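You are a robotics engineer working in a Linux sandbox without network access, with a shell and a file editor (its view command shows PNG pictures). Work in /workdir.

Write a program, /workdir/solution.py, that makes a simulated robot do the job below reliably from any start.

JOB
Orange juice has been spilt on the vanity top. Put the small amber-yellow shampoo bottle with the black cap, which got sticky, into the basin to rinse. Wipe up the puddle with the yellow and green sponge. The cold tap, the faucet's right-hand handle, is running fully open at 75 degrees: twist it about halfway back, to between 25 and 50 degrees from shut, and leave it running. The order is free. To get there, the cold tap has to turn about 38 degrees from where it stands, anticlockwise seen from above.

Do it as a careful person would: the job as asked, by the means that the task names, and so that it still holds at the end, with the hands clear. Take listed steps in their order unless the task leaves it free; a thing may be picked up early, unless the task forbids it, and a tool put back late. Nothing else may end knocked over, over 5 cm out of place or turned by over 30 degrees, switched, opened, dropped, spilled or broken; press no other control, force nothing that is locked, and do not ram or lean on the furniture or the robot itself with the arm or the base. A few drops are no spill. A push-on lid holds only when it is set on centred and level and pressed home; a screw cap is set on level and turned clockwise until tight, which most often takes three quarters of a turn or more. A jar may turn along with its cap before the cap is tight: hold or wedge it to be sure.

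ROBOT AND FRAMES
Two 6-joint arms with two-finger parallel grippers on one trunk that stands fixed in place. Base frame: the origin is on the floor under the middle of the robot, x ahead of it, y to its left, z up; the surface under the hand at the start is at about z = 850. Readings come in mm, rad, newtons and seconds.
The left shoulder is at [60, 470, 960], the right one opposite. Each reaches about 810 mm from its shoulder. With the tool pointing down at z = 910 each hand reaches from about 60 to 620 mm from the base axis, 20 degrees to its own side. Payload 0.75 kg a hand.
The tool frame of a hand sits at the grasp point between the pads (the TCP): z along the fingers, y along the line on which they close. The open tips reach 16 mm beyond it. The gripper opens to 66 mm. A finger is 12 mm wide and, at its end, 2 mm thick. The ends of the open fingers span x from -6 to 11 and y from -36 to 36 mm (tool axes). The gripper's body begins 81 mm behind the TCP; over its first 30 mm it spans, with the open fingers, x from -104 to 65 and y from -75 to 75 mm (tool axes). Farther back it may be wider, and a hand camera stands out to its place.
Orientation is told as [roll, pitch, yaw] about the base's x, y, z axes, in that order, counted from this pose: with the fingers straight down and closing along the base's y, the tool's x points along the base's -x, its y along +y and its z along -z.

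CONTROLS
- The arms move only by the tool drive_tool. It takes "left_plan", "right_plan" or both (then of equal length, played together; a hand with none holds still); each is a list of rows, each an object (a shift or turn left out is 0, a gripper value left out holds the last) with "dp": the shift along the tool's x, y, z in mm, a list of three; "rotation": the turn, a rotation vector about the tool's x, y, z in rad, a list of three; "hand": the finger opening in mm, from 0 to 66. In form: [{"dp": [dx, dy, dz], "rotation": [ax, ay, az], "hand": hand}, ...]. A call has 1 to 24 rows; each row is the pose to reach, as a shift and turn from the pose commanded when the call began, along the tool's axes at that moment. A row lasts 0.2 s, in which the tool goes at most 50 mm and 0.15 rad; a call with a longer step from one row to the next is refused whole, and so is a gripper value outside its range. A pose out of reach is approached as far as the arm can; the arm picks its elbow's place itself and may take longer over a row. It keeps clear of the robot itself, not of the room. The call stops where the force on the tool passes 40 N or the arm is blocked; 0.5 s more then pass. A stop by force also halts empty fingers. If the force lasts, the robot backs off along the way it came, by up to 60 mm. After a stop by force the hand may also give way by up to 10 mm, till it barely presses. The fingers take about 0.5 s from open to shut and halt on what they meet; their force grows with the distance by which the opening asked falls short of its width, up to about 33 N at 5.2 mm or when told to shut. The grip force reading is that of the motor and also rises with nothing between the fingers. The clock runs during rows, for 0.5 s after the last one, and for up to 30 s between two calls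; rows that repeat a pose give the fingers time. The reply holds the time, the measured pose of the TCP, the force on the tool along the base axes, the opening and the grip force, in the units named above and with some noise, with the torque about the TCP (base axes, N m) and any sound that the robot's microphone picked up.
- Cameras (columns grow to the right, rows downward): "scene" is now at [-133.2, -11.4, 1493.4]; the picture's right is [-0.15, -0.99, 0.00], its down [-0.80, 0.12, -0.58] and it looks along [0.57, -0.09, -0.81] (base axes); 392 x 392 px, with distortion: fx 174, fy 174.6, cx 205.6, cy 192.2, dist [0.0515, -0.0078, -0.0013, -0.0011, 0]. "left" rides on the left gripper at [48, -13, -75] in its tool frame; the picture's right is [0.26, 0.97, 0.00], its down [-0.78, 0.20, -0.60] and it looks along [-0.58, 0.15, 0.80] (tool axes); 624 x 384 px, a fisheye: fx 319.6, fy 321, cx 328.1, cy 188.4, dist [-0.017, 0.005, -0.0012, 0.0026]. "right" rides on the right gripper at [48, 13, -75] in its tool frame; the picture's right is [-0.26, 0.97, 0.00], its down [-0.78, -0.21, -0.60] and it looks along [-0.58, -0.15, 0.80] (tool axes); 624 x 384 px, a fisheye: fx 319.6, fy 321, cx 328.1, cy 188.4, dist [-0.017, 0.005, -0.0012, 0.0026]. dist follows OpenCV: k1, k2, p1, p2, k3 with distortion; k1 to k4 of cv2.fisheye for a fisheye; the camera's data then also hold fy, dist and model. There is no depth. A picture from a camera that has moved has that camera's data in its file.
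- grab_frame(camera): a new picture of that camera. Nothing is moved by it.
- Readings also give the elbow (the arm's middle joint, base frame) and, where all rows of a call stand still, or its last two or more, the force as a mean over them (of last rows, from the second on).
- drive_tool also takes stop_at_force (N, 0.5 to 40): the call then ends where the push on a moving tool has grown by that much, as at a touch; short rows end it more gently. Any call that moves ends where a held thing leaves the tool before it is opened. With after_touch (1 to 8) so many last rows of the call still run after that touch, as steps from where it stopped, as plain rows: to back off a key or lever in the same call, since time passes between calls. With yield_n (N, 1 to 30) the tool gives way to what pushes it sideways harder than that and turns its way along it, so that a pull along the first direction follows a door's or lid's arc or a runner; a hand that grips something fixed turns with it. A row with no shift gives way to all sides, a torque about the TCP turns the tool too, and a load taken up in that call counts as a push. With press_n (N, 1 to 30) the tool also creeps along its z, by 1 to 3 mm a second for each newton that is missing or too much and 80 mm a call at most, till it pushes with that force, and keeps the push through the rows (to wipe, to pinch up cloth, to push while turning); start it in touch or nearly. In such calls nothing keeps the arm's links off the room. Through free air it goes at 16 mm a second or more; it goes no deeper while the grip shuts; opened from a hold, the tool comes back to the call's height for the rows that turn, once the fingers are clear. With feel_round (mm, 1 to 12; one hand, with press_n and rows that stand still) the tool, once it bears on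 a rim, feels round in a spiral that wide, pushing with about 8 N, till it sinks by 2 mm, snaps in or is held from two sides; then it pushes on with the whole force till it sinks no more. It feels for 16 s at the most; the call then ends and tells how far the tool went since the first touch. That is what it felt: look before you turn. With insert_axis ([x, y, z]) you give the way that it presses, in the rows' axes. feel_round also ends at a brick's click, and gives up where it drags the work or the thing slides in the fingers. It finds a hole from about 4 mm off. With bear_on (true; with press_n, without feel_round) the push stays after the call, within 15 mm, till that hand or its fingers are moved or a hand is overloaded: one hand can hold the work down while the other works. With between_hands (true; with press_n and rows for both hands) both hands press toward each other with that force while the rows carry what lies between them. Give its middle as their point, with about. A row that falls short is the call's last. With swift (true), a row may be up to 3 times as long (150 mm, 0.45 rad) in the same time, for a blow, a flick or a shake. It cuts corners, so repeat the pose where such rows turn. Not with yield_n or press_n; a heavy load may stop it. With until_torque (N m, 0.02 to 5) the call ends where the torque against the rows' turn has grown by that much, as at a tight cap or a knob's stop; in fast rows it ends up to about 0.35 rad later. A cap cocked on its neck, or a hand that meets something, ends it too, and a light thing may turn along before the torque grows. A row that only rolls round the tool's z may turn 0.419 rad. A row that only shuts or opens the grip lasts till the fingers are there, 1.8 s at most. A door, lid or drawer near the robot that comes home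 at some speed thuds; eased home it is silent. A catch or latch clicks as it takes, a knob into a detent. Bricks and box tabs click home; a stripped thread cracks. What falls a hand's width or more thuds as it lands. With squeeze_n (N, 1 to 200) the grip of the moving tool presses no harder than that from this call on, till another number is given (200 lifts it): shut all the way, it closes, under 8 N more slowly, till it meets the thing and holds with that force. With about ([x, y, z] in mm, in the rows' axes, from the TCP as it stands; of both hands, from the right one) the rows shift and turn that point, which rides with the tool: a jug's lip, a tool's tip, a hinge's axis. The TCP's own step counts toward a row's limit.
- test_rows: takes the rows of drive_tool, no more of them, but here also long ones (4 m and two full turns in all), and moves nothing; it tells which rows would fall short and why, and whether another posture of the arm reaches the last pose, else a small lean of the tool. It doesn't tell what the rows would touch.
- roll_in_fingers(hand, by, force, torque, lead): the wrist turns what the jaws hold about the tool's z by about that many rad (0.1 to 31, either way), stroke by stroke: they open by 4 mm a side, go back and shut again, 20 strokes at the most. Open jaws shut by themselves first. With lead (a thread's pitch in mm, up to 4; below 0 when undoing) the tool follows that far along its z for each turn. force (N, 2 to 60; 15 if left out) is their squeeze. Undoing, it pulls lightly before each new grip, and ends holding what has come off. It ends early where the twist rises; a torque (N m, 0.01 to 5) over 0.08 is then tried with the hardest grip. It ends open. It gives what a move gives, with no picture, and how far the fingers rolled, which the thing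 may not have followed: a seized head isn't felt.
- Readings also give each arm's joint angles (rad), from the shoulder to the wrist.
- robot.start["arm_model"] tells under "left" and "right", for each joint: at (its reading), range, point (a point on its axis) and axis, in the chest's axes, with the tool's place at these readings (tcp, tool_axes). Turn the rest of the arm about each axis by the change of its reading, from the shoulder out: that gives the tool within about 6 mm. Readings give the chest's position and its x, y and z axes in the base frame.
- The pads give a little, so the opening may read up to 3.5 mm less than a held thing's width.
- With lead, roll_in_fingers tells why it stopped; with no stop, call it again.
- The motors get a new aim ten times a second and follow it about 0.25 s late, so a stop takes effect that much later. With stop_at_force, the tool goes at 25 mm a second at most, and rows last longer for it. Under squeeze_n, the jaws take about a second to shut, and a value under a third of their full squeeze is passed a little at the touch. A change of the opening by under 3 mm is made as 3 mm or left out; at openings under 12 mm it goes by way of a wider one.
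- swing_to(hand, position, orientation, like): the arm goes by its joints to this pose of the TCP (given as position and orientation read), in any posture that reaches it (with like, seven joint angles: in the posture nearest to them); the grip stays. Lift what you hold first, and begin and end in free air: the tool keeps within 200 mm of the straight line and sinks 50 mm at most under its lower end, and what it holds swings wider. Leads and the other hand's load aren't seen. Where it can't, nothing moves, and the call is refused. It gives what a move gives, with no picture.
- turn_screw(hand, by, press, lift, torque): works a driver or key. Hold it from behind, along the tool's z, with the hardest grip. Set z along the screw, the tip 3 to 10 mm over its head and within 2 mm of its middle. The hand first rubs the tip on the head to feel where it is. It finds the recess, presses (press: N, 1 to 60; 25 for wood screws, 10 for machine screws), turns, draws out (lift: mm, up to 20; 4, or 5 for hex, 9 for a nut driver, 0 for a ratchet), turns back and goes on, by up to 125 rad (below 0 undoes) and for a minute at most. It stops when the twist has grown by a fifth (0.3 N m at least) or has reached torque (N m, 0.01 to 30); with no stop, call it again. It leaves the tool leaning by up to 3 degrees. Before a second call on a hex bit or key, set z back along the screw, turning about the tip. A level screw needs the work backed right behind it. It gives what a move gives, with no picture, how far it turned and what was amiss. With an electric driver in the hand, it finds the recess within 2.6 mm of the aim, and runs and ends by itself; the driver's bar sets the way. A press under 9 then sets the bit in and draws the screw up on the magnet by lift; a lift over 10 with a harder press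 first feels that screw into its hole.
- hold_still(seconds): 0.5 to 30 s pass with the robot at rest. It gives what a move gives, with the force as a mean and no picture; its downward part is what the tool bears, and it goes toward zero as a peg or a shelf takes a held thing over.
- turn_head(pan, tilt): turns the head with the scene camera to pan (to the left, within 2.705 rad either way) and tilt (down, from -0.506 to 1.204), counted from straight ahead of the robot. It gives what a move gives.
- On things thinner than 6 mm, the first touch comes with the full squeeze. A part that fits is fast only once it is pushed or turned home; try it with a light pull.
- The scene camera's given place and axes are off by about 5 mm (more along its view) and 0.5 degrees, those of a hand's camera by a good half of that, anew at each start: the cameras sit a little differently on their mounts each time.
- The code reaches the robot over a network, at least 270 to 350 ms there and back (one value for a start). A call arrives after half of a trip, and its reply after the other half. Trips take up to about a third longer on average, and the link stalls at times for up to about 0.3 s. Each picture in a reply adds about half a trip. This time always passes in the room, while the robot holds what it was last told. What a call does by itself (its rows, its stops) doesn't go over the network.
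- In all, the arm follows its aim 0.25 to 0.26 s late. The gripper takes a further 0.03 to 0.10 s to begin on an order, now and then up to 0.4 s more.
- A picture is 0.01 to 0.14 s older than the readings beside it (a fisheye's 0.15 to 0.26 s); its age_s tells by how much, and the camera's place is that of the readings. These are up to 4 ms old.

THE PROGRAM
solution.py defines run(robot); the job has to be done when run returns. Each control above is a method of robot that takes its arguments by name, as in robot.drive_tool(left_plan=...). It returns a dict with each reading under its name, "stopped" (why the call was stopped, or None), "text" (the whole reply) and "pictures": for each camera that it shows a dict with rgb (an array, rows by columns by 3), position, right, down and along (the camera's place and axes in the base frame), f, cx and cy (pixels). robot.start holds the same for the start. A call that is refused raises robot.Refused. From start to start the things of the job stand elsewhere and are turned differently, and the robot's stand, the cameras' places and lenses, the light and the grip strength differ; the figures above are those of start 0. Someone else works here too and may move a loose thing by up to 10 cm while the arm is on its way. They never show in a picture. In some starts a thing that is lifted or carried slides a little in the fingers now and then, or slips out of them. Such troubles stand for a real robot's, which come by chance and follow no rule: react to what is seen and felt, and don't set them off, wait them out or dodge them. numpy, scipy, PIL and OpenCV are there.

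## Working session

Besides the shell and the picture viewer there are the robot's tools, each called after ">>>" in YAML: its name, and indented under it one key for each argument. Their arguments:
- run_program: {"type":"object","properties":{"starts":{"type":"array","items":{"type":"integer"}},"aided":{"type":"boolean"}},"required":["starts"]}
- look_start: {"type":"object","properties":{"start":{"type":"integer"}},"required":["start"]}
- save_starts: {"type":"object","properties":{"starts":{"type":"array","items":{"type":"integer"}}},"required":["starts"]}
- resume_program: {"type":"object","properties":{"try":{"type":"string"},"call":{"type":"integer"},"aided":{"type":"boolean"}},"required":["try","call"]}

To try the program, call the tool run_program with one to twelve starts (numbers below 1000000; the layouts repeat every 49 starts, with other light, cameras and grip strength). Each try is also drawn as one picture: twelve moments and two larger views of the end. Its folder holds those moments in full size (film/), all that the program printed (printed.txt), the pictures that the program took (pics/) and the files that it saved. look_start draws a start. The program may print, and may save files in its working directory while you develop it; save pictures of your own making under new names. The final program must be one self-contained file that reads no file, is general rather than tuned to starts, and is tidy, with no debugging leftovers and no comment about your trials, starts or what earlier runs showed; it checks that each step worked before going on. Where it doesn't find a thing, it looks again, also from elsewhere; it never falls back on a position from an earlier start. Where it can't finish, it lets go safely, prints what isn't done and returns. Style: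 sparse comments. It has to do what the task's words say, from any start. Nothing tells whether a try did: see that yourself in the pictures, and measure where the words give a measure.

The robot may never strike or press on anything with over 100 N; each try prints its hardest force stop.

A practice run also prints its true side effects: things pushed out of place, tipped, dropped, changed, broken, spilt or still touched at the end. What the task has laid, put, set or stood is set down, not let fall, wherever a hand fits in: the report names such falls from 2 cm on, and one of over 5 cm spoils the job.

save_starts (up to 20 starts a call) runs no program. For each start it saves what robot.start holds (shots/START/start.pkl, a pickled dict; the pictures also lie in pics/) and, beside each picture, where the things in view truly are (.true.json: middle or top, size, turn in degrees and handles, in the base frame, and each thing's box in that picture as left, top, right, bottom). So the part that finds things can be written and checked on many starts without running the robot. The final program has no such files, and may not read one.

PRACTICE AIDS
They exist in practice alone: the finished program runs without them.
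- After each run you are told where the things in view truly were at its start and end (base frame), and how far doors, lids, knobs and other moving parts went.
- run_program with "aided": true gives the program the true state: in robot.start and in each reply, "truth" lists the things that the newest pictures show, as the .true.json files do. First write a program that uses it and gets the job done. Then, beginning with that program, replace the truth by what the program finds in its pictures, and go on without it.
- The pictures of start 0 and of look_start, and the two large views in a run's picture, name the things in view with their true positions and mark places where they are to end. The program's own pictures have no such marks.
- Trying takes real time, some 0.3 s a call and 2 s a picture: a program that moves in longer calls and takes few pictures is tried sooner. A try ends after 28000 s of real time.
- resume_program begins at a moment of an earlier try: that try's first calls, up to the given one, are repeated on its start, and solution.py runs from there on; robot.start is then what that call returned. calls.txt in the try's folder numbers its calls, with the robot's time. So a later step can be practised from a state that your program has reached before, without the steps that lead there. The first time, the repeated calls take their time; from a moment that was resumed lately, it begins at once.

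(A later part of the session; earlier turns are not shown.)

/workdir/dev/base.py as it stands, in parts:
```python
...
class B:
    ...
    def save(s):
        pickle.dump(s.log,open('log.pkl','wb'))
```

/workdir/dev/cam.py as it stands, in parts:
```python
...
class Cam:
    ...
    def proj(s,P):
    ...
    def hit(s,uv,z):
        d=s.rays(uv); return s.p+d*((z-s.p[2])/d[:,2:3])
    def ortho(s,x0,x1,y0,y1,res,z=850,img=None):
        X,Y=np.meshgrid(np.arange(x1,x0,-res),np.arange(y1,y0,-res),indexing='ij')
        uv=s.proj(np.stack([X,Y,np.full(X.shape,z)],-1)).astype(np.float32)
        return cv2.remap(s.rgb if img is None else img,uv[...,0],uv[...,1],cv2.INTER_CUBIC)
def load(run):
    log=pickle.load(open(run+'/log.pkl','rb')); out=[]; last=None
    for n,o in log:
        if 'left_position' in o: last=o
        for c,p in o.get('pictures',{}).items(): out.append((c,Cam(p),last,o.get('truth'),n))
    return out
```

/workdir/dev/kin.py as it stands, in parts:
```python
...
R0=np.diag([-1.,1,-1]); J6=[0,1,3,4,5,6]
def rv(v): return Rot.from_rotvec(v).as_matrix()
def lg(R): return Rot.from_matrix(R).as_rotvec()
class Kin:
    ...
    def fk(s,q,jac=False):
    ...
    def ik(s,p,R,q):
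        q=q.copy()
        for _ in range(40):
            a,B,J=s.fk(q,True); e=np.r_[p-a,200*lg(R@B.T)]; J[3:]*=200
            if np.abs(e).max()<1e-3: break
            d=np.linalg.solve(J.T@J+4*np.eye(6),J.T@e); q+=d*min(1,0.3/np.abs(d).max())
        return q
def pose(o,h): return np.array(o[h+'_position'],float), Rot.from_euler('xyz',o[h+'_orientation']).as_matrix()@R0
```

```bash
cd /workdir; cat > dev/t3.py <<'E'
import sys; sys.path.insert(0,'dev')
from kin import *
import pickle
np.set_printoptions(precision=1,suppress=True,linewidth=220)
st,rec=pickle.load(open('runs/006_start3/rec.pkl','rb'))
h='right';K=Kin(st,h); cp,cR=pose(st,h); cR=R0.copy(); last=st
print(cp,st['right_orientation'])
for _,d,r,o in rec:
    cp=cp+cR@np.array(d); cR=cR@rv(r)
    q=np.array(o[h+'_joint angles'])[J6]; q0=np.array(last[h+'_joint angles'])[J6]
    qc=K.ik(cp,cR,q); m=pose(o,h)
    print(d,r,'p-c',m[0]-cp,'dq',(q-q0)*1000,'cmd-q',(qc-q)*1000,o[h+'_force'])
    last=o
E
python3 dev/t3.py
```

```text
[ 279.9  -78.3 1070.7] [-0.012, 0.005, 0.0]
(0, 0, 0) (0, 0, 0) p-c [0.  0.1 0. ] dq [ 0.  0. -2.  0.  0.  0.] cmd-q [ -0.2 -12.5  19.1   0.7 -20.7   0.1] [-3.1, -4.8, -3.3]
(0, 0, 0) (0, 0, 0) p-c [0.  0.1 0. ] dq [0. 0. 0. 0. 0. 0.] cmd-q [ -0.2 -12.5  19.1   0.7 -20.7   0.1] [-2.7, -4.6, -2.7]
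(0, 0, 0) (0, 0, 0) p-c [0.  0.1 0. ] dq [0. 0. 0. 0. 0. 0.] cmd-q [ -0.2 -12.5  19.1   0.7 -20.7   0.1] [-2.8, -4.3, -3.5]
(0, 0, 5) (0, 0, 0) p-c [-0.3 -0.1  0.4] dq [  0.   0.  18.   0. -13.   0.] cmd-q [ -0.2 -15.4  22.4   0.7 -26.1   0. ] [6.2, 9.2, 7.0]
(0, 0, 5) (0, 0, 0) p-c [0.1 0.5 1.2] dq [  0.  -2.  14.   0. -15.   0.] cmd-q [ -0.2 -16.   29.    0.7 -29.2   0. ] [5.5, 9.3, 7.4]
(0, 0, 5) (0, 0, 0) p-c [ 0.   0.4 -2.2] dq [  0.   0.  29.   0. -23.   0.] cmd-q [ -0.2 -18.1  20.    0.7 -24.    0. ] [6.6, 11.1, 6.7]
(0, 0, 5) (0, 0, 0) p-c [ 0.2  0.3 -2.9] dq [  0.   0.  20.   0. -16.   0.] cmd-q [ -0.2 -19.9  19.4   0.7 -25.7   0. ] [7.5, 13.9, 6.9]
(0, 0, 5) (0, 0, 0) p-c [ 0.1  0.4 -3.1] dq [  0.   0.  17.   0. -17.   0.] cmd-q [ -0.2 -21.3  21.2   0.7 -26.1  -0. ] [7.5, 13.3, 7.5]
(0, 0, 5) (0, 0, 0) p-c [ 0.1  0.3 -4.3] dq [  0.   0.  21.   0. -18.   0.] cmd-q [ -0.2 -22.3  18.5   0.7 -25.3  -0. ] [8.9, 13.8, 7.8]
(0, 0, 5) (0, 0, 0) p-c [ 0.   0.  -5.1] dq [  0.   0.  19.   0. -19.   0.] cmd-q [ -0.2 -23.   17.2   0.7 -23.3  -0. ] [8.6, 14.7, 6.0]
(0, 0, 5) (0, 0, 0) p-c [ 0.3  0.3 -3.8] dq [  0.   0.  14.   0. -14.   0.] cmd-q [ -0.2 -23.4  20.5   0.7 -26.2  -0.1] [7.5, 13.4, 5.9]
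(0, 0, -5) (0, 0, 0) p-c [-0.1 -0.1 -7.8] dq [ 0.  0. -5.  0.  7.  0.] cmd-q [ -0.2 -23.    8.2   0.7 -16.3  -0. ] [-1.9, -4.5, -8.7]
(0, 0, -5) (0, 0, 0) p-c [-0.1  0.  -7.2] dq [  0.   0. -19.   0.  18.   0.] cmd-q [ -0.2 -22.3   9.5   0.7 -17.3  -0. ] [-2.5, -5.8, -7.9]
(0, 0, -5) (0, 0, 0) p-c [-0.1  0.3 -7.1] dq [  0.   0. -16.   0.  15.   0.] cmd-q [ -0.2 -21.3   7.2   0.7 -15.1  -0. ] [-3.9, -6.0, -8.3]
(0, 0, -5) (0, 0, 0) p-c [ 0.1  0.  -6. ] dq [  0.   0. -21.   0.  18.   0.] cmd-q [ -0.2 -19.9   9.4   0.7 -15.7   0. ] [-3.2, -6.6, -8.5]
(0, 0, -5) (0, 0, 0) p-c [-0.2 -0.1 -6.8] dq [  0.   0. -16.   0.  15.   0.] cmd-q [ -0.2 -18.1   6.    0.7 -13.    0. ] [-4.2, -6.2, -8.4]
(0, 0, -5) (0, 0, 0) p-c [ 0.1  0.  -5. ] dq [  0.   0. -22.   0.  20.   0.] cmd-q [ -0.2 -16.    8.    0.7 -15.2   0. ] [-3.4, -8.3, -8.2]
(0, 0, -5) (0, 0, 0) p-c [-0.2  0.  -3.2] dq [  0.   2. -23.   0.  19.   0.] cmd-q [ -0.2 -15.4  10.4   0.7 -16.1   0. ] [-5.5, -10.1, -9.4]
(0, 0, -5) (0, 0, 0) p-c [ 0.  -0.2 -1.6] dq [  0.   0. -23.   0.  19.   0.] cmd-q [ -0.2 -12.5  12.1   0.7 -16.7   0.1] [-6.6, -12.0, -10.0]
(0, 0, -5) (0, 0, 0) p-c [-0.2 -0.5  0.2] dq [  0.   0. -22.   0.  19.   0.] cmd-q [ -0.2  -9.1  12.    0.7 -17.1   0.1] [-8.2, -13.8, -9.3]
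(0, 0, -5) (0, 0, 0) p-c [-0.3 -0.8  2. ] dq [  0.   0. -25.   0.  19.   0.] cmd-q [ -0.2  -5.2  14.2   0.7 -17.1   0.1] [-8.4, -16.4, -10.3]
(0, 0, 0) (0, 0, 0) p-c [-0.4 -0.9  2.1] dq [0. 0. 0. 0. 0. 0.] cmd-q [ -0.2  -5.2  14.2   0.7 -17.1   0.1] [-9.0, -16.0, -11.1]
(-5, 0, 0) (0, 0, 0) p-c [-2.2 -0.1  3.6] dq [ -5.   8. -19.   0.   9.  -4.] cmd-q [ -4.9  -2.6  17.    0.7 -20.5  -5.6] [-9.0, -16.5, -11.2]
(-5, 0, 0) (0, 0, 0) p-c [-2.4 -0.2  3.3] dq [ -9.  11. -16.   0.   5. -10.] cmd-q [ -5.4  -2.7  16.1   0.7 -19.6  -5.1] [-9.9, -17.4, -10.5]
(-5, 0, 0) (0, 0, 0) p-c [-2.1  0.2  3.5] dq [-10.  14. -21.   0.   7. -11.] cmd-q [ -4.8  -5.4  19.6   0.7 -20.4  -3.5] [-11.3, -16.9, -11.2]
(-5, 0, 0) (0, 0, 0) p-c [-2.6 -0.1  3.8] dq [ -9.  10. -17.   0.   7.  -7.] cmd-q [ -5.2  -3.7  18.4   0.7 -20.8  -5.9] [-11.0, -16.9, -11.8]
(-5, 0, 0) (0, 0, 0) p-c [-1.4 -0.2  4.1] dq [-10.  16. -25.   0.  11. -12.] cmd-q [ -4.4  -7.7  24.5   0.7 -24.9  -3.1] [-12.3, -17.3, -11.1]
(-5, 0, 0) (0, 0, 0) p-c [-2.1  0.   3.8] dq [ -9.  12. -19.   0.   7.  -9.] cmd-q [ -4.5  -7.2  23.8   0.7 -24.6  -3.2] [-12.0, -17.2, -11.9]
(-5, 0, 0) (0, 0, 0) p-c [-2.3 -0.9  4.1] dq [-10.   7. -14.   0.   3.  -8.] cmd-q [ -3.5  -1.4  17.2   0.7 -20.   -4.2] [-12.9, -17.6, -12.2]
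(-5, 0, 0) (0, 0, 0) p-c [-2.4 -0.7  4.2] dq [ -7.  14. -22.   0.  11.  -7.] cmd-q [ -5.5  -2.   17.7   0.7 -22.8  -6.1] [-11.5, -17.7, -11.7]
(5, 0, 0) (0, 0, 0) p-c [0.9 0.2 3.6] dq [3. 0. 1. 0. 0. 1.] cmd-q [  0.5 -15.4  38.2   0.7 -31.    1.8] [5.5, 6.8, 7.6]
(5, 0, 0) (0, 0, 0) p-c [ 1.4  1.1 -3. ] dq [ 9.  0. 25.  0. -9.  9.] cmd-q [  0.5 -28.2  33.8   0.7 -29.6   1.8] [9.4, 12.8, 9.1]
(5, 0, 0) (0, 0, 0) p-c [ 2.5  2.1 -8.6] dq [ 9. -2. 21.  0. -7.  9.] cmd-q [  0.6 -38.7  32.5   0.7 -29.9   1.9] [12.9, 19.6, 9.3]
(5, 0, 0) (0, 0, 0) p-c [ 3.   1.9 -9.4] dq [ 8. -8. 17.  0. -5.  9.] cmd-q [  1.8 -42.7  34.4   0.7 -31.8   2.1] [13.3, 20.1, 10.0]
(5, 0, 0) (0, 0, 0) p-c [ 3.3  1.6 -9. ] dq [  7. -13.  19.   0.  -7.   8.] cmd-q [  4.2 -41.4  33.6   0.7 -31.4   3.5] [13.0, 20.1, 9.3]
(5, 0, 0) (0, 0, 0) p-c [ 3.5  2.1 -8.9] dq [ 11. -10.  16.   0.  -7.   7.] cmd-q [  2.6 -42.7  35.1   0.7 -30.6   5.9] [13.0, 19.5, 9.1]
(5, 0, 0) (0, 0, 0) p-c [ 3.   2.1 -8.3] dq [ 10. -12.  18.   0.  -5.  12.] cmd-q [  2.1 -41.6  34.    0.7 -31.5   3.4] [12.6, 19.4, 10.0]
(5, 0, 0) (0, 0, 0) p-c [ 3.2  1.7 -8.2] dq [  7. -12.  17.   0.  -7.   9.] cmd-q [  4.8 -40.2  33.2   0.7 -30.1   4.1] [13.1, 20.3, 9.2]
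(0, 5, 0) (0, 0, 0) p-c [ 1.7  0.1 -3.2] dq [  7.   0. -17.   0.   3.   7.] cmd-q [  3.2 -21.4  21.3   0.7 -23.1   2.5] [-5.9, -10.3, -9.1]
(0, 5, 0) (0, 0, 0) p-c [ 0.4 -1.5  4.1] dq [  7.   3. -30.   0.  11.   4.] cmd-q [  1.5  -5.   21.2   0.7 -23.4   3.8] [-8.8, -17.7, -11.4]
(0, 5, 0) (0, 0, 0) p-c [ 1.  -2.3  4. ] dq [  4.  19. -30.   0.  12.   5.] cmd-q [  2.7  -4.   19.8   0.7 -24.    4. ] [-9.2, -17.9, -10.6]
(0, 5, 0) (0, 0, 0) p-c [ 0.7 -1.7  3.9] dq [  5.  21. -35.   0.  12.   5.] cmd-q [  2.8  -4.3  21.9   0.7 -23.8   4.1] [-9.6, -19.3, -12.0]
(0, 5, 0) (0, 0, 0) p-c [ 1.3 -2.5  3.6] dq [  3.  21. -33.   0.  12.   5.] cmd-q [  4.8  -3.8  20.3   0.7 -22.7   4.1] [-9.6, -19.7, -12.0]
(0, 5, 0) (0, 0, 0) p-c [ 0.2 -1.5  3.1] dq [  7.  26. -38.   0.  14.   7.] cmd-q [  2.7  -7.4  21.7   0.7 -22.5   2.1] [-10.3, -20.2, -13.0]
(0, -5, 0) (0, 0, 0) p-c [-0.4  2.1 -3.2] dq [ 0. -1. 22.  0. -5.  0.] cmd-q [ -2.2 -28.8  36.3   0.7 -31.7  -2.9] [7.6, 14.7, 10.2]
(0, -5, 0) (0, 0, 0) p-c [ -0.8   4.1 -10.2] dq [ -1.  -7.  37.   0. -14.  -1.] cmd-q [ -6.2 -43.3  33.9   0.7 -30.8  -6.9] [12.0, 22.5, 11.0]
(0, -5, 0) (0, 0, 0) p-c [  0.    4.1 -10. ] dq [ -7. -21.  33.   0. -12.  -7.] cmd-q [ -4.3 -43.   33.8   0.7 -31.   -5. ] [11.4, 22.0, 9.8]
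(0, -5, 0) (0, 0, 0) p-c [ 0.1  3.8 -9.8] dq [ -6. -21.  33.   0. -12.  -6.] cmd-q [ -3.5 -42.   32.2   0.7 -30.4  -4.2] [11.2, 22.0, 9.6]
(0, -5, 0) (0, 0, 0) p-c [-0.8  4.2 -9.1] dq [ -1. -21.  30.   0. -13.  -3.] cmd-q [ -7.8 -40.4  32.3   0.7 -28.1  -6.5] [9.9, 21.2, 9.3]
(0, -5, 0) (0, 0, 0) p-c [-0.5  4.2 -9.5] dq [ -7. -18.  32.   0. -10.  -5.] cmd-q [ -6.2 -41.2  29.2   0.7 -28.1  -6.9] [10.5, 20.0, 8.5]
(-150, 0, 0) (0, 0, 0) p-c [-42.7   0.3   5.4] dq [-189.  409. -774.    0.  326. -189.] cmd-q [-62.4  30.1   0.    0.6 -32.6 -62.9] [-5.4, -5.4, -2.7]
(0, 0, 60) (0, 0, 0) p-c [-40.8   0.6 -16.5] dq [  -3. -152.  573.    0. -368.   -3.] cmd-q [ -59.4  137.3 -307.9    0.6  116.6  -60. ] [15.7, 19.8, 5.2]
(150, 0, 0) (0, 0, 0) p-c [-35.7  -0.7  -7.4] dq [ 258. -353.  537.    0. -204.  256.] cmd-q [-72.2  34.8 -75.5   0.7   6.5 -71.1] [8.3, 17.1, 4.7]
(0, 0, -60) (0, 0, 0) p-c [-38.5  -1.5  -9.5] dq [   5.   -1. -190.    0.  190.    5.] cmd-q [ -77.2   55.8 -116.8    0.7   27.9  -75.9] [-0.2, -3.8, -8.4]
(-150, 0, 0) (0, 0, 0) p-c [-42.2   0.2   2.3] dq [-262.  506. -911.    0.  379. -260.] cmd-q [-60.4  25.6   0.    0.6 -34.  -60.9] [-6.4, -6.9, -3.2]
(0, 0, 60) (0, 0, 0) p-c [-42.3  -0.8 -17.2] dq [   0. -168.  592.    0. -381.   -1.] cmd-q [ -60.4  153.3 -335.9    0.6  132.6  -60. ] [19.7, 22.5, 7.5]
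(150, 0, 0) (0, 0, 0) p-c [-37.7  -2.   -7.8] dq [ 260. -344.  522.    0. -193.  260.] cmd-q [-75.2  41.8 -88.5   0.7  11.5 -75.1] [8.0, 17.3, 4.4]
(0, 0, -60) (0, 0, 0) p-c [-39.8  -1.7  -7.5] dq [   4.   -1. -199.    0.  193.    3.] cmd-q [ -79.2   62.8 -120.8    0.7   29.9  -77.9] [-1.7, -5.8, -8.0]
(-150, 0, 0) (0, 0, 0) p-c [-42.1  -0.8   4.8] dq [-265.  490. -877.    0.  362. -263.] cmd-q [-59.4  29.9   0.    0.6 -33.9 -59.9] [-10.2, -9.3, -4.8]
(0, 0, 60) (0, 0, 0) p-c [-41.5  -0.2 -16.8] dq [   0. -134.  536.    0. -351.   -2.] cmd-q [ -59.4  142.3 -317.9    0.6  121.6  -58. ] [16.2, 20.1, 5.2]
(150, 0, 0) (0, 0, 0) p-c [-38.    0.9  -8.2] dq [ 263. -346.  527.    0. -201.  265.] cmd-q [-77.2  32.8 -75.5   0.7   8.5 -78.1] [9.3, 16.7, 5.4]
(0, 0, -60) (0, 0, 0) p-c [-40.7   0.  -11. ] dq [   5.   -3. -186.    0.  189.    5.] cmd-q [ -82.2   55.8 -120.8    0.7   30.9  -82.9] [-1.2, -3.1, -7.6]
(0, 0, 0) (0, 0, 0.6) p-c [-40.4  -0.4  -9.2] dq [  2.   0.  -6.  -3.   3. 592.] cmd-q [ -84.2   55.7 -114.6    3.8   27.3  -74.9] [-0.8, -2.6, -7.5]
(0, 0, 0) (0, 0, -0.6) p-c [-40.6  -0.3  -9.2] dq [  -2.    0.    0.    3.    0. -588.] cmd-q [ -82.2   55.8 -114.8    0.7   27.9  -86.9] [4.2, 10.3, 1.5]
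(0, 0, 0) (0, -0.4, 0) p-c [-41.2   0.2  -7.9] dq [ 175. -102.  189. -382. -188.  162.] cmd-q [-93.7  22.2 -53.1   7.2 -38.  -87.7] [5.9, 17.8, 6.0]
(0, 0, 0) (0, 0.4, 0) p-c [-42.6  -3.5   1.7] dq [-171.   67. -173.  377.  176. -166.] cmd-q [ -86.2   90.8 -130.8    5.7   39.9  -82.9] [-7.1, -15.0, -9.2]
(0, 0, 0) (0, 0, 0.6) p-c [-42.4  -3.4   2.2] dq [ -2.   7. -12.   3.  12. 592.] cmd-q [ -84.2   83.7 -118.6    2.8   27.3  -74.9] [-3.6, -8.6, -3.4]
(0, 0, 0) (0, 0, -0.6) p-c [-42.   -2.7   1.8] dq [   0.    3.   -4.    0.    0. -586.] cmd-q [ -84.2   80.8 -114.8    2.7   27.9  -88.9] [-1.5, -5.5, -0.6]
(0, 0, 0) (0, -0.4, 0) p-c [-41.8   1.2  -7.7] dq [ 175.  -73.  185. -377. -187.  157.] cmd-q [-95.7  18.2 -49.1   4.2 -39.  -84.7] [4.9, 18.4, 6.1]
(0, 0, 0) (0, 0.4, 0) p-c [-42.8  -3.2   2.5] dq [-171.   66. -178.  372.  180. -163.] cmd-q [ -88.2   87.8 -121.8    7.7   34.9  -82.9] [-6.6, -15.1, -9.9]
(-450, 0, 0) (0, 0, 0) p-c [-337.2   -1.8    4.9] dq [-283.  532. -914.    7.  375. -279.] cmd-q [-284.1  142.3    0.     1.4 -149.  -282.9] [-0.9, 0.4, 3.3]
(450, 0, 0) (0, 0, 0) p-c [-335.9   -5.4   -2.6] dq [1000. -619. 1054.   -5. -420.  997.] cmd-q [-805.2  174.8 -261.8    5.7   79.9 -800.9] [4.7, -14.8, -9.0]
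(0, 0, 30) (0, 0, 0) p-c [-337.2   -3.8    1.9] dq [  4.   0.  84.   0. -88.   3.] cmd-q [-809.2  158.1 -219.6    5.7   58.3 -804. ] [-1.6, 3.6, 6.2]
```

```bash
cd /workdir; cat > dev/t4.py <<'E'
import sys; sys.path.insert(0,'dev')
from kin import *
import pickle
np.set_printoptions(precision=2,suppress=True,linewidth=220)
st,rec=pickle.load(open('runs/006_start3/rec.pkl','rb'))
h='right';K=Kin(st,h); cp,cR=pose(st,h); cR=R0.copy(); last=st
cp=cp+[1,-1,6]
X=[];Y=[]
for _,d,r,o in rec[:50]:
    cp=cp+cR@np.array(d); cR=cR@rv(r)
    q=np.array(o[h+'_joint angles'])[J6]; q0=np.array(last[h+'_joint angles'])[J6]
    qc=K.ik(cp,cR,q); m=pose(o,h)
    a,B,J=K.fk(q,True); J[:3]/=1000
    F=np.array(o[h+'_force']);T=np.array(o[h+'_ft_torque'])
    tau=J.T@np.r_[F,T]
    print('cmd-q',(qc-q)*1000,'tau',tau,F,T)
    X.append(np.r_[F,T,1]);Y.append((qc-q)*1000)
    last=o
E
python3 dev/t4.py | cut -c1-170
```

```text
cmd-q [-3.24 -9.93 -5.05  0.7   0.84 -2.96] tau [ 0.2   0.54  1.53  0.13  0.82 -0.04] [-3.1 -4.8 -3.3] [ 0.3  -0.1   0.04]
cmd-q [-3.24 -9.93 -5.05  0.7   0.84 -2.96] tau [0.04 0.33 1.32 0.05 0.77 0.01] [-2.7 -4.6 -2.7] [ 0.27 -0.11 -0.01]
cmd-q [-3.24 -9.93 -5.05  0.7   0.84 -2.96] tau [ 0.15  0.68  1.49  0.11  0.69 -0.  ] [-2.8 -4.3 -3.5] [ 0.3  -0.12  0.  ]
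cmd-q [ -3.24 -13.39  -0.9    0.69  -4.84  -2.98] tau [-0.33 -1.53 -3.35 -0.11 -1.74 -0.07] [6.2 9.2 7. ] [-0.36  0.27  0.07]
cmd-q [ -3.24 -14.41   6.52   0.69  -8.24  -2.99] tau [-0.12 -1.78 -3.47  0.01 -1.69  0.01] [5.5 9.3 7.4] [-0.36  0.27 -0.01]
cmd-q [ -3.24 -17.01  -1.75   0.69  -3.37  -3.  ] tau [-0.14 -1.38 -3.74 -0.04 -2.12 -0.  ] [ 6.6 11.1  6.7] [-0.36  0.23  0.  ]
cmd-q [ -3.24 -19.22  -1.67   0.69  -5.25  -3.02] tau [ 0.2  -1.29 -4.38  0.12 -2.69 -0.08] [ 7.5 13.9  6.9] [-0.34  0.26  0.08]
cmd-q [ -3.24 -21.04   0.81   0.69  -5.91  -3.03] tau [-0.   -1.63 -4.49  0.07 -2.53 -0.01] [ 7.5 13.3  7.5] [-0.38  0.3   0.01]
cmd-q [ -3.24 -22.49  -1.29   0.68  -5.36  -3.05] tau [-0.45 -1.82 -4.92 -0.14 -2.79 -0.  ] [ 8.9 13.8  7.8] [-0.35  0.27  0.  ]
cmd-q [ -3.24 -23.59  -1.94   0.68  -3.6   -3.06] tau [-0.09 -1.03 -4.58  0.01 -2.9  -0.04] [ 8.6 14.7  6. ] [-0.37  0.29  0.04]
cmd-q [ -3.24 -24.35   1.88   0.68  -6.67  -3.07] tau [ 0.01 -1.18 -4.31  0.08 -2.58 -0.  ] [ 7.5 13.4  5.9] [-0.36  0.29  0.  ]
cmd-q [ -3.24 -23.59 -10.94   0.68   3.4   -3.06] tau [-0.19  3.16  3.09 -0.03  0.5  -0.06] [-1.9 -4.5 -8.7] [ 0.4  -0.14  0.06]
cmd-q [ -3.24 -22.49 -10.29   0.68   2.64  -3.05] tau [-0.27  2.65  3.08 -0.09  0.77 -0.03] [-2.5 -5.8 -7.9] [ 0.4  -0.18  0.03]
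cmd-q [ -3.24 -21.04 -13.19   0.69   5.09  -3.03] tau [ 0.21  2.73  3.32  0.15  0.94 -0.  ] [-3.9 -6.  -8.3] [ 0.41 -0.16  0.  ]
cmd-q [ -3.24 -19.22 -11.66   0.69   4.75  -3.02] tau [-0.18  2.72  3.32 -0.01  0.93 -0.02] [-3.2 -6.6 -8.5] [ 0.46 -0.17  0.02]
cmd-q [ -3.24 -17.01 -15.75   0.69   7.63  -3.  ] tau [ 0.3   2.66  3.32  0.19  1.   -0.02] [-4.2 -6.2 -8.4] [ 0.42 -0.16  0.02]
cmd-q [ -3.24 -14.41 -14.48   0.69   5.76  -2.99] tau [-0.46  2.35  3.42 -0.16  1.26 -0.03] [-3.4 -8.3 -8.2] [ 0.44 -0.19  0.03]
cmd-q [ -3.24 -13.39 -12.9    0.69   5.16  -2.98] tau [-0.06  2.6   4.16  0.02  1.8  -0.01] [ -5.5 -10.1  -9.4] [ 0.42 -0.18  0.01]
cmd-q [ -3.24  -9.93 -12.05   0.7    4.84  -2.96] tau [-0.02  2.54  4.58  0.06  2.24 -0.04] [ -6.6 -12.  -10. ] [ 0.44 -0.16  0.04]
cmd-q [ -3.24  -6.01 -12.98   0.7    4.85  -2.95] tau [ 0.21  1.89  4.66  0.09  2.74 -0.04] [ -8.2 -13.8  -9.3] [ 0.38 -0.21  0.04]
cmd-q [ -3.24  -1.58 -11.75   0.7    5.2   -2.93] tau [-0.31  1.9   5.14 -0.11  3.2  -0.01] [ -8.4 -16.4 -10.3] [ 0.42 -0.2   0.01]
cmd-q [ -3.24  -1.58 -11.75   0.7    5.2   -2.93] tau [ 0.03  2.25  5.35  0.1   3.17 -0.03] [ -9.  -16.  -11.1] [ 0.46 -0.15  0.03]
cmd-q [-7.88  1.3  -9.46  0.7   2.03 -8.57] tau [-0.21  2.29  5.44 -0.04  3.33  0.06] [ -9.  -16.5 -11.2] [ 0.38 -0.17 -0.06]
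cmd-q [ -8.41   1.52 -10.82   0.7    3.18  -8.1 ] tau [-0.1   1.82  5.34  0.03  3.54  0.02] [ -9.9 -17.4 -10.5] [ 0.42 -0.16 -0.02]
cmd-q [-7.84 -0.88 -7.88  0.69  2.64 -6.53] tau [0.45 2.12 5.52 0.24 3.58 0.04] [-11.3 -16.9 -11.2] [ 0.42 -0.2  -0.04]
cmd-q [-8.17  1.1  -9.67  0.69  2.46 -8.85] tau [0.28 2.39 5.58 0.14 3.51 0.02] [-11.  -16.9 -11.8] [ 0.44 -0.25 -0.02]
cmd-q [-7.38 -2.51 -4.26  0.69 -1.34 -6.06] tau [0.58 2.02 5.49 0.31 3.75 0.04] [-12.3 -17.3 -11.1] [ 0.43 -0.19 -0.04]
cmd-q [-7.5  -1.67 -5.69  0.69 -0.73 -6.17] tau [0.36 2.42 5.61 0.19 3.67 0.08] [-12.  -17.2 -11.9] [ 0.43 -0.24 -0.08]
cmd-q [ -6.5    4.63 -13.04   0.68   4.32  -7.17] tau [0.54 2.5  5.81 0.27 3.89 0.05] [-12.9 -17.6 -12.2] [ 0.4  -0.21 -0.05]
cmd-q [ -8.4    4.45 -13.4    0.68   1.86  -9.06] tau [-0.05  2.39  5.52  0.01  3.75  0.  ] [-11.5 -17.7 -11.7] [ 0.39 -0.22  0.  ]
cmd-q [-2.5  -9.37  7.96  0.68 -6.68 -1.17] tau [-0.39 -2.33 -3.12 -0.13 -1.58 -0.03] [5.5 6.8 7.6] [-0.1   0.11  0.03]
cmd-q [ -2.5  -22.67   4.31   0.69  -5.74  -1.17] tau [-0.43 -1.95 -4.24 -0.19 -2.69 -0.05] [ 9.4 12.8  9.1] [-0.37  0.23  0.05]
cmd-q [ -2.38 -33.51   3.75   0.69  -6.34  -1.06] tau [-0.2  -1.28 -5.43 -0.04 -4.21 -0.04] [12.9 19.6  9.3] [-0.32  0.26  0.04]
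cmd-q [ -1.17 -37.9    6.33   0.69  -8.54  -0.85] tau [-0.35 -1.51 -5.75 -0.13 -4.29 -0.01] [13.3 20.1 10. ] [-0.36  0.25  0.01]
cmd-q [  1.16 -36.88   6.13   0.69  -8.36   0.47] tau [-0.27 -1.16 -5.57 -0.09 -4.26 -0.05] [13.  20.1  9.3] [-0.36  0.26  0.05]
cmd-q [ -0.41 -38.48   8.18   0.7   -7.83   2.9 ] tau [-0.5  -1.08 -5.45 -0.18 -4.13 -0.08] [13.  19.5  9.1] [-0.38  0.29  0.08]
cmd-q [ -0.88 -37.71   7.54   0.7   -8.97   0.43] tau [-0.52 -1.54 -5.76 -0.14 -4.11 -0.04] [12.6 19.4 10. ] [-0.32  0.29  0.03]
cmd-q [  1.76 -36.59   7.25   0.7   -7.8    1.07] tau [-0.54 -0.99 -5.68 -0.21 -4.28 -0.07] [13.1 20.3  9.2] [-0.38  0.27  0.07]
cmd-q [  0.2  -17.39  -5.31   0.71  -0.44  -0.49] tau [ 0.1   2.29  3.85  0.09  1.88 -0.04] [ -5.9 -10.3  -9.1] [ 0.42 -0.17  0.04]
cmd-q [-1.47 -0.6  -6.15  0.71 -0.4   0.85] tau [-0.35  2.24  5.43 -0.15  3.43 -0.03] [ -8.8 -17.7 -11.4] [ 0.44 -0.24  0.03]
cmd-q [-0.24  0.85 -8.41  0.72 -0.59  1.1 ] tau [-0.16  1.88  5.18 -0.02  3.51 -0.06] [ -9.2 -17.9 -10.6] [ 0.46 -0.18  0.06]
cmd-q [-0.1   1.07 -7.3   0.72  0.09  1.24] tau [-0.3   2.4   5.67 -0.07  3.8  -0.02] [ -9.6 -19.3 -12. ] [ 0.46 -0.18  0.02]
cmd-q [  1.93   2.16 -10.06   0.73   1.75   1.29] tau [-0.33  2.44  5.66 -0.09  3.9  -0.06] [ -9.6 -19.7 -12. ] [ 0.43 -0.17  0.06]
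cmd-q [ -0.12  -0.7  -10.01   0.73   2.55  -0.76] tau [-0.06  2.92  5.96  0.03  4.06 -0.07] [-10.3 -20.2 -13. ] [ 0.43 -0.15  0.07]
cmd-q [ -5.07 -22.84   5.94   0.73  -7.25  -5.71] tau [ 0.09 -2.41 -4.5   0.1  -2.79 -0.04] [ 7.6 14.7 10.2] [-0.38  0.28  0.04]
cmd-q [ -9.1  -37.94   4.7    0.72  -6.92  -9.76] tau [-0.11 -1.9  -6.06  0.01 -4.55  0.05] [12.  22.5 11. ] [-0.38  0.25 -0.05]
cmd-q [ -7.24 -38.15   5.59   0.72  -7.59  -7.91] tau [ 0.08 -1.34 -5.7   0.09 -4.39  0.08] [11.4 22.   9.8] [-0.4   0.26 -0.08]
cmd-q [ -6.47 -37.6    4.86   0.71  -7.4   -7.15] tau [ 0.3  -1.22 -5.73  0.19 -4.38  0.01] [11.2 22.   9.6] [-0.38  0.28 -0.01]
cmd-q [-10.8  -36.39   5.69   0.71  -5.45  -9.49] tau [ 0.63 -1.19 -5.55  0.28 -4.15  0.03] [ 9.9 21.2  9.3] [-0.39  0.22 -0.03]
cmd-q [ -9.24 -37.59   3.25   0.7   -5.8   -9.93] tau [ 0.19 -0.88 -5.28  0.13 -3.97  0.04] [10.5 20.   8.5] [-0.39  0.26 -0.04]
```

```bash
cd /workdir; cat > dev/t5.py <<'E'
import sys; sys.path.insert(0,'dev')
from cam import *
from kin import *
import time
from scipy.optimize import least_squares
np.set_printoptions(precision=1,suppress=True,linewidth=220)
Z=850.
sift=cv2.SIFT_create(2500,contrastThreshold=0.03)
def feats(c):
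    hgt=c.p[2]-Z
    if c.fish:
        res=max(0.6,hgt/260); rad=min(520,2.0*hgt+60)
        x0,x1,y0,y1=max(200,c.p[0]-rad),min(870,c.p[0]+rad),c.p[1]-rad,c.p[1]+rad
    else:
        res=2.0;x0,x1,y0,y1=200,860,-600,700
    g=cv2.cvtColor(c.rgb,cv2.COLOR_RGB2GRAY)
    o=c.ortho(x0,x1,y0,y1,res,img=g)
    m=c.ortho(x0,x1,y0,y1,res,img=np.full_like(g,255)); m=cv2.erode((m>250).astype(np.uint8),np.ones((9,9)))
    kp,de=sift.detectAndCompute(o,m)
    uv=np.array([k.pt for k in kp]); P=np.c_[x1-uv[:,1]*res,y1-uv[:,0]*res,np.full(len(uv),Z)]
    l=(P-c.p)@c.R; l/=np.linalg.norm(l,axis=1,keepdims=True)
    return P,l,de,np.array([k.size for k in kp])*res
bf=cv2.BFMatcher()
def match(a,b):
    m=bf.knnMatch(a[2],b[2],k=2)
    ij=np.array([(x.queryIdx,x.trainIdx) for x,y in m if x.distance<0.85*y.distance]).reshape(-1,2)
    ij=ij[np.linalg.norm(a[0][ij[:,0]]-b[0][ij[:,1]],axis=1)<120]
    if len(ij)<10: return ij[:0]
    H,k=cv2.findHomography(a[0][ij[:,0],:2],b[0][ij[:,1],:2],cv2.USAC_MAGSAC,3.0)
    return ij[k.ravel()>0] if H is not None else ij[:0]
if __name__=='__main__':
  L=load(sys.argv[1])
  t=time.time(); F=[feats(l[1]) for l in L]; print(time.time()-t,[len(f[0]) for f in F])
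  t=time.time();M={}
  for i in range(len(L)):
    for j in range(i): M[i,j]=match(F[i],F[j])
    print('%2d %5s'%(i,L[i][0]),' '.join('%3d'%len(M[i,j]) for j in range(i)))
  print(time.time()-t)
  pickle.dump((F,M),open(sys.argv[1]+'/fm.pkl','wb'))
E
python3 dev/t5.py runs/005_start3;python3 dev/t5.py runs/005_start8
```

```text
6.856805801391602 [2481, 2457, 2389, 2433, 2499, 2451, 2442, 2436, 2437, 2444, 2437, 2433, 2428, 2439, 2444, 2431, 2412, 1806, 2437, 2415, 2445, 2412, 2376, 2395, 2466, 2378, 2407, 2398]
 0 scene 
 1 right 205
 2  left 111 273
 3 right  51 244  42
 4 scene 576 251 107 104
 5 right 115 527 152 693 149
 6 right 132 920 261 313 177 664
 7 right  67 541 132 328 108 538 868
 8 right  58 486 117 272 105 499 785 1343
 9 right  61 496 141 337 104 535 845 1539 1475
10 right  70 569 132 293 113 542 889 1228 1217 1243
11 right  75 543 124 305 106 517 877 1584 1353 1523 1262
12 right 106 622 243 262 152 415 603 496 456 487 438 488
13 right 109 509 211  77 133 241 610 617 652 619 605 632 569
14 right  42 318 128 419  67 562 427 508 506 522 503 500 611 243
15 right  29 271  61 403  39 424 454 610 614 627 525 616 411 562 521
16 right  13 126  34 332  24 315 200 313 332 325 291 323 323 358 440 735
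17 right   0  60  17  93  11 188  97 151 183 156 155 151 198 260 210 404 545
18 right  19 139  89 383  27 302 208 293 314 304 279 299 327 365 406 599 1068 487
19 right   0 122 120  89  14 128 223 301 287 287 275 300 304 453 241 401 512 312 673
20 right 126 744 334 118 159 347 787 536 528 531 591 578 573 540 298 237 148  51 157 153
21  left 103 278 746 114  84 262 271 185 175 194 177 177 261 213 209 150  43  56  47  24 246
22  left 133 357 717 142 157 276 388 369 329 360 347 361 462 349 264 272 192  81 186 212 498 492
23  left 106 487 420  99 134 236 484 454 448 453 473 464 607 463 279 248 138  49 202 269 700 252 741
24  left  52 479 213 269  93 533 569 521 528 522 535 522 555 527 510 520 390 266 347 211 502 343 362 459
25  left  27 147 238  37  28  97 181 183 198 198 192 192 256 178 174 240 151 112 154  81 120 303 231 130 282
26  left   9 138 158  50  24 182 191 213 236 222 221 210 316 218 270 258 336 158 367 257 140 191 155 197 340 445
27  left   0  90 147   0   8  58 119 184 208 188 181 182 110 276  71 211 226 130 381 407 108  74 163 217 191 190 529
13.900053977966309
5.991441249847412 [420, 2447, 1640, 2436, 440, 2449, 2437, 2424, 2422, 2423, 2434, 2421, 2383, 2447, 2459, 2426, 2421, 2292, 2417, 2411, 2434, 1845, 2292, 1904, 1477, 1265, 1492, 1396]
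 0 scene 
 1 right   5
 2  left   5  28
 3 right   4 626  20
 4 scene 137   0   0   0
 5 right   5 880  45 849   5
 6 right   8 1064  84 600   7 823
 7 right   6 655  34 592   6 587 813
 8 right   8 642  32 537   9 565 750 1280
 9 right   7 693  27 594  11 606 797 1394 1429
10 right   6 786  36 622   9 637 917 1180 1145 1171
11 right   7 690  29 574   8 621 893 1478 1230 1363 1211
12 right   4 412  34 281   5 370 407 311 312 305 337 320
13 right   0 415 150 122   7 349 427 336 346 365 352 360 301
14 right   0 405   0 542   0 564 353 459 456 443 439 429 373  86
15 right   5 342   0 397   0 465 389 607 618 632 518 636 293 383 484
16 right   0 247   0 399   0 361 196 324 316 346 310 334 245 310 405 698
17 right   0 165   0 135   0 242 115 149 190 178 165 155 150 233 222 364 618
18 right   0 265   0 415   0 345 199 341 297 335 309 344 260 288 374 568 1045 552
19 right   0 319   0 183   0 238 313 413 413 441 402 399 357 446 263 451 485 406 631
20 right   6 683  76 366   7 551 748 479 503 488 543 501 384 390 264 199 145  92 193 201
21  left  12 133 618  55   7 157 176  29  27  27  46  30  67 256  28  10   0   0   0   0 158
22  left   7 297 243 207  13 301 341 171 174 191 185 176 240 390 155  65  25   9  18  44 344 488
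23  left   6 336 112 208  11 307 358 225 212 228 230 227 281 354 151  48  12   0  21  28 462 271 822
24  left   0 240  73  93   0 212 230  86  89  88 112  91 185 227  69  58  34  20  37  16 301 158 330 411
25  left   0  31 164   0   0  27  40  23  28  26  23  32  56  33  11  25  10   7   8  17  37 131 119  45  39
26  left   0  81  62   0   0  44  99  70  65  61  80  68 127  41  28  31  68  12  74  69  92  70  52  49  81 119
27  left   0  95  33  19   0  36 105 105  99 109 106 117  94  73   0  62  23  12  93 154 142  15  36  50  45  40 204
10.347784757614136
```

```bash
cd /workdir; cat > dev/t6.py <<'E'
import sys; sys.path.insert(0,'dev')
from cam import *
from kin import *
import time
np.set_printoptions(precision=1,suppress=True,linewidth=220)
Z=850.
def hitj(p,R,l,piv):
    d=l@R.T; t=(Z-p[2])/d[:,2]; X=p+d*t[:,None]
    A=np.zeros((len(l),2,3)); A[:,0,0]=A[:,1,1]=1; A[:,:,2]=-d[:,:2]/d[:,2:]
    r=X-piv
    S=np.zeros((len(l),3,3)); S[:,0,1]=r[:,2];S[:,0,2]=-r[:,1];S[:,1,0]=-r[:,2];S[:,1,2]=r[:,0];S[:,2,0]=r[:,1];S[:,2,1]=-r[:,0]
    return X[:,:2],np.concatenate([A,A@S],2),t/np.abs(d[:,2])**.5
def ba(L,F,M,idx,useScene=True):
    n=len(L); x=np.zeros((n,6)); piv=[pose(l[2],l[0])[0] if l[0]!='scene' else l[1].p for l in L]
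    def cur(i):
        r=rv(x[i,3:]); return piv[i]+x[i,:3]+r@(L[i][1].p-piv[i]), r@L[i][1].R
    for it in range(12):
        H=np.zeros((6*n,6*n)); g=np.zeros(6*n); es=[]
        for i in range(n):
            w=1/np.array([5,5,5,.06,.06,.06] if L[i][0]!='scene' else [4,4,4,.007,.007,.007])**2
            H[6*i:6*i+6,6*i:6*i+6]+=np.diag(w); g[6*i:6*i+6]+=w*x[i]
        for (i,j),ij in M.items():
            if len(ij)<30 or i not in idx or j not in idx: continue
            ij=ij[::max(1,len(ij)//100)]
            a,Ja,ta=hitj(*cur(i),F[i][1][ij[:,0]],piv[i]+x[i,:3]); b,Jb,tb=hitj(*cur(j),F[j][1][ij[:,1]],piv[j]+x[j,:3])
            sg=np.hypot(ta/L[i][1].K[0,0],tb/L[j][1].K[0,0])*0.7
            e=(a-b)/sg[:,None]; en=np.linalg.norm(e,axis=1); es.append(np.median(en))
            w=1/np.sqrt(1+(en/max(1,20*0.5**it))**2)
            J=np.concatenate([Ja,-Jb],2)*(w/sg)[:,None,None]
            # keep the residual scale-free
            J=J.reshape(-1,12); e=(e*w[:,None]).ravel()
            k=np.r_[6*i:6*i+6,6*j:6*j+6]; H[np.ix_(k,k)]+=J.T@J*0.2; g[k]+=J.T@e*0.2
        d=-np.linalg.solve(H,g).reshape(n,6)
        x[:,:3]+=d[:,:3]
        for i in range(n): x[i,3:]=lg(rv(d[i,3:])@rv(x[i,3:]))
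    print('med err',np.median(es))
    return x,[cur(i) for i in range(n)]
if __name__=='__main__':
  L=load(sys.argv[1]); F,M=pickle.load(open(sys.argv[1]+'/fm.pkl','rb'))
  x,P=ba(L,F,M,range(len(L)))
  T={t['name']:t for t in L[0][3]}
  for i,l in enumerate(L):
    c=l[1]; c.p,c.R=P[i]
    hsv=cv2.cvtColor(c.rgb,cv2.COLOR_RGB2HSV); m=((hsv[...,0]>50)&(hsv[...,0]<85)&(hsv[...,1]>90)&(hsv[...,2]>40)).astype(np.uint8)
    m=cv2.morphologyEx(m,cv2.MORPH_OPEN,np.ones((3,3)))
    cs=cv2.findContours(m,cv2.RETR_EXTERNAL,cv2.CHAIN_APPROX_NONE)[0]; s=''
    if cs:
        ct=max(cs,key=cv2.contourArea); r=cv2.minAreaRect(c.hit(ct[:,0],882)[:,:2].astype(np.float32)); s=(np.array(r[0])-T['sponge']['centre'][:2],np.array(r[1]))
    h=l[0]
    print(i,h,pose(l[2],h)[0] if h!='scene' else '',x[i,:3],np.degrees(x[i,3:]),*s)
E
python3 dev/t6.py runs/005_start3;python3 dev/t6.py runs/005_start8
```

```text
med err 0.22160278402586633
0 scene  [ 1.1 -0.3 -2.9] [-0.   0.3 -0. ] [ 5.3 -1. ] [34.1 67.2]
1 right [ 279.9  -78.3 1070.7] [-2.6  1.7 -0.8] [2.5 0.5 1.1] [ 2.6 -1.2] [58.5 91.9]
2 left [ 326.3  138.5 1032.2] [ 1.8 -2.6 -2.2] [-1.7  0.5  2.6] [-13.8  19.9] [31.9 60.7]
3 right [ 333.2 -397.9 1077.8] [ 1.7  1.5 -1.1] [ 2.  -1.4  0.9] [  1.3 -38.6] [ 5.8 26.7]
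4 scene  [ 1.  -0.3 -3. ] [-0.1  0.3 -0.1] [1.1 0.9] [24.7 74. ]
5 right [ 324.  -254.1 1083.4] [-0.7  1.9 -1.3] [ 2.5 -0.4  0.9] [ 3. -4.] [61.3 89.1]
6 right [ 331.6  -99.  1077.4] [-1.6  0.7 -1.1] [2.6 0.2 1.4] [ 3.7 -1.9] [60.8 90.7]
7 right [ 397.5  -99.  1003.5] [-2.2  1.   0.6] [ 2.6 -0.2  0.9] [ 21.9 -13.2] [61.7 49.6]
8 right [400.6 -99.9 981. ] [-1.7  0.8 -0.4] [ 2.6 -0.1  0.8] [ 22.3 -13.4] [61.6 48.3]
9 right [ 399.9 -100.8  992.6] [-1.8  0.8 -0.5] [ 2.6 -0.1  0.8] [ 22.5 -13.5] [61.9 48.7]
10 right [ 385.4 -100.5  988.4] [-1.6  1.2 -0.1] [ 2.6 -0.   0.8] [15.6 -9.2] [61.7 64.7]
11 right [ 393.7  -98.8 1003. ] [-1.7  1.  -0.7] [ 2.5 -0.1  0.9] [ 20.9 -12.6] [61.6 52.2]
12 right [ 401.6  -99.9 1013.1] [ 0.3  0.  -0.3] [ 2.4 -0.1  0.9] [19.1  2.6] [36.8 71.3]
13 right [ 402.4  -99.6 1002.5] [ 2.2  0.7 -0.3] [ 2.3 -0.1  0.8] [ 4.6 -2.5] [61.1 91.9]
14 right [ 399.8 -100.6  993.3] [-2.5  2.9 -0.8] [ 2.6 -0.2  0.8] [ 6.5 -2.8] [61.8 86.4]
15 right [ 478.2 -149.4 1004.1] [-1.3 -0.  -0.6] [ 2.5 -0.5  1. ]
16 right [ 541.3 -179.8  980.6] [-1.3  1.3 -0.7] [ 2.4 -0.8  1.3]
17 right [ 536.  -182.2  880.6] [-1.5 -0.4  0. ] [ 2.4 -0.7  0.6]
18 right [ 540.8 -180.9  997.6] [-1.5 -0.3 -0.3] [ 2.1 -0.6  1.2]
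19 right [ 558.   -90.1 1025.8] [-0.7  2.1  0.9] [ 1.9 -0.7  1.7]
20 right [330.9   0.9 987.2] [-2.2  0.4 -0.7] [2.6 0.4 1.1] [-9.8  3.5] [49.2 69.4]
21 left [ 325.8  201.6 1081.3] [ 2.2 -2.3 -3.3] [-1.7  0.4  2.5] [-8.1 10.9] [18.7 26.2]
22 left [ 331.1   50.1 1049.5] [ 2.  -1.3 -1.6] [-1.7  0.7  2.4] [ 3.  -0.1] [61.5 92.3]
23 left [329.6  -1.1 980.2] [ 1.4 -1.8 -0.8] [-1.7  0.8  2.5] [1.7 0.1] [61.5 88. ]
24 left [330.   -3.1 969.6] [ 3.6 -1.9 -0.8] [-1.7  0.8  2.6] [5.1 4.2] [49.2 90.6]
25 left [ 451.2  151.1 1043.5] [ 1.7 -2.  -2.8] [-1.6  0.2  2.4]
26 left [ 536.9  169.6 1036.9] [ 2.3 -2.1 -3.3] [-2.   0.2  2.3]
27 left [603.1 197.8 980.2] [ 2.5 -2.7 -2.7] [-2.4  0.2  2.4]
med err 0.2154954900822726
0 scene  [-0.1  0.1  0.1] [0. 0. 0.] [11.8 11.1] [62.8 38.7]
1 right [ 328.3 -133.7 1032.1] [0.8 1.5 1.4] [2.7 2.3 1.6] [-3.6 -1.1] [89.4 60.8]
2 left [ 360.   213.3 1032.8] [ 2.2 -3.8 -4.8] [-1.8  2.4  3.9] [-19.3  27.7] [81.5  8.7]
3 right [ 332.5 -398.1 1075.6] [-0.4 12.6 -0.4] [ 4.  -0.   1.8] [-24.3 -26.7] [32.8 52. ]
4 scene  [ 0.1 -0.1 -0.1] [-0. -0. -0.] [12.2  9.2] [70.5 47.3]
5 right [ 324.7 -255.1 1085.5] [-0.9  6.6 -0.4] [3.3 1.6 1.9] [-32.3   7. ] [26.9 19.1]
6 right [ 331.9  -98.8 1079.1] [ 1.3 -0.2  0.2] [2.6 2.3 2.5] [-3.7 -0.4] [89.5 60.8]
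7 right [ 398.5  -97.8 1002. ] [ 0.6 -1.2  2.3] [2.9 2.1 1.8] [-2.9 -0.3] [89.3 60.9]
8 right [401.8 -97.  981. ] [ 0.1 -1.   3. ] [2.9 2.1 1.5] [-3.  -0.3] [89.2 60.9]
9 right [ 399.8 -101.7  987.2] [ 0.6 -0.8  2.3] [2.9 2.1 1.6] [-3.  -0.3] [89.4 60.9]
10 right [384.2 -99.4 993.3] [ 1.  -0.8  2.6] [2.9 2.2 1.6] [-3.3 -0.5] [89.6 60.9]
11 right [ 395.8 -101.7 1008. ] [ 0.5 -0.9  2.4] [2.8 2.  1.8] [-3.2 -0.5] [89.6 60.8]
12 right [ 399.8 -102.2 1008.4] [-0.9  1.1  2.7] [3.3 2.  1.6] [-3.  -1.2] [89.8 60.6]
13 right [ 401.5 -100.7 1000.1] [-2.6  1.4  3. ] [3.5 2.4 1.8] [-2.6 -1.5] [89.9 60.7]
14 right [ 399.9  -98.7 1000. ] [-0.2 -2.9  2.2] [2.6 2.3 1.8] [-2.3 -0.1] [89.4 60.9]
15 right [ 477.4 -150.1  999.8] [-1.1 -0.5  2.7] [3.3 1.5 2.1] [34.2  5.8] [58.  28.3]
16 right [ 540.4 -178.5  978.5] [-2.5 -1.5  3.2] [3.4 1.1 2.6]
17 right [ 540.9 -181.   884.5] [-2.4 -1.   6.4] [3.7 1.1 1.3]
18 right [ 539.9 -180.8  998.2] [-4.6 -1.5  1.7] [2.6 1.3 1.8]
19 right [ 557.   -90.7 1020.5] [-3.9 -3.8  3. ] [2.2 0.9 2.8]
20 right [330.2   1.9 982.9] [ 4.1 -3.4  3.1] [2.2 2.6 2.3] [ 1.3 20.1] [56.4 45.7]
21 left [ 325.6  204.1 1082.7] [ 2.7 -2.3 -5.9] [-1.6  2.5  3.5] [-4.6  7.6] [81.  56.7]
22 left [ 329.2   48.6 1049.2] [ 2.8  3.8 -4.6] [-0.9  2.6  3.2] [-19.2 -10.5] [48.4 61.5]
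23 left [331.8   1.2 980.4] [ 2.7  4.5 -3. ] [-0.8  2.6  3.4] [-43.8 -16.3] [12.3 43. ]
24 left [330.9  -1.4 978.2] [ 3.5  3.7 -2.4] [-1.   3.   3.5] [-5.3  3.4] [87.7 61.5]
25 left [ 450.5  147.3 1034.7] [ 0.2 -1.4 -5. ] [-1.7  2.3  3.2] [26.1 20.3] [33.  65.3]
26 left [ 536.5  170.3 1036.2] [-1.9 -3.3 -6.4] [-2.7  2.7  3. ]
27 left [603.9 197.5 982.6] [-1.7 -4.8 -5.3] [-3.7  2.7  3.4]
```

```bash
cd /workdir; cat > dev/t7.py <<'E'
import sys; sys.path.insert(0,'dev')
from cam import *
from kin import *
from PIL import Image
rows=[]
for run in ('runs/005_start3','runs/005_start8'):
  L=load(run)
  for h in ('right','left'):
    V=[l for l in L if l[0]==h]
    st=np.array([l[1].rgb for l in V]).astype(float)
    mx=np.percentile(st,70,axis=0)
    im=np.clip((mx/160)**0.7*255,0,255).astype(np.uint8)[70:300,170:500]
    im=cv2.resize(im,None,fx=3,fy=3,interpolation=cv2.INTER_CUBIC)
    c=V[0][1]; p,R=pose(V[0][2],h)
    print(h,R.T@(c.p-p),(R.T@c.R).T.round(3))
    for P in [(x,y,z) for x in (-6,0,6) for y in (-33,33) for z in (0,16)]+[(0,0,0),(0,0,16)]:
        u=(c.proj(p+R@np.array(P,float))-[170,70]+.5)*3-.5
        cv2.circle(im,(int(u[0]),int(u[1])),2,(255,0,0) if P[2]==16 else (0,255,0),-1)
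    rows.append(im)
Image.fromarray(np.vstack([np.hstack(rows[:2]),np.hstack(rows[2:])])).save('pics/f.png')
E
python3 dev/t7.py
```

```text
right [ 46.6709197   14.41010888 -74.24583501] [[-0.255  0.967  0.   ]
 [-0.776 -0.204 -0.597]
 [-0.577 -0.153  0.802]]
left [ 47.57090845 -12.81027808 -74.22213581] [[ 0.256  0.967  0.001]
 [-0.776  0.206 -0.597]
 [-0.577  0.152  0.802]]
right [ 48.25686332  14.82566688 -72.9517974 ] [[-0.256  0.967  0.   ]
 [-0.776 -0.205 -0.597]
 [-0.577 -0.153  0.802]]
left [ 47.71994599 -12.9797164  -74.37226444] [[ 0.255  0.967  0.   ]
 [-0.776  0.205 -0.597]
 [-0.577  0.152  0.802]]
```

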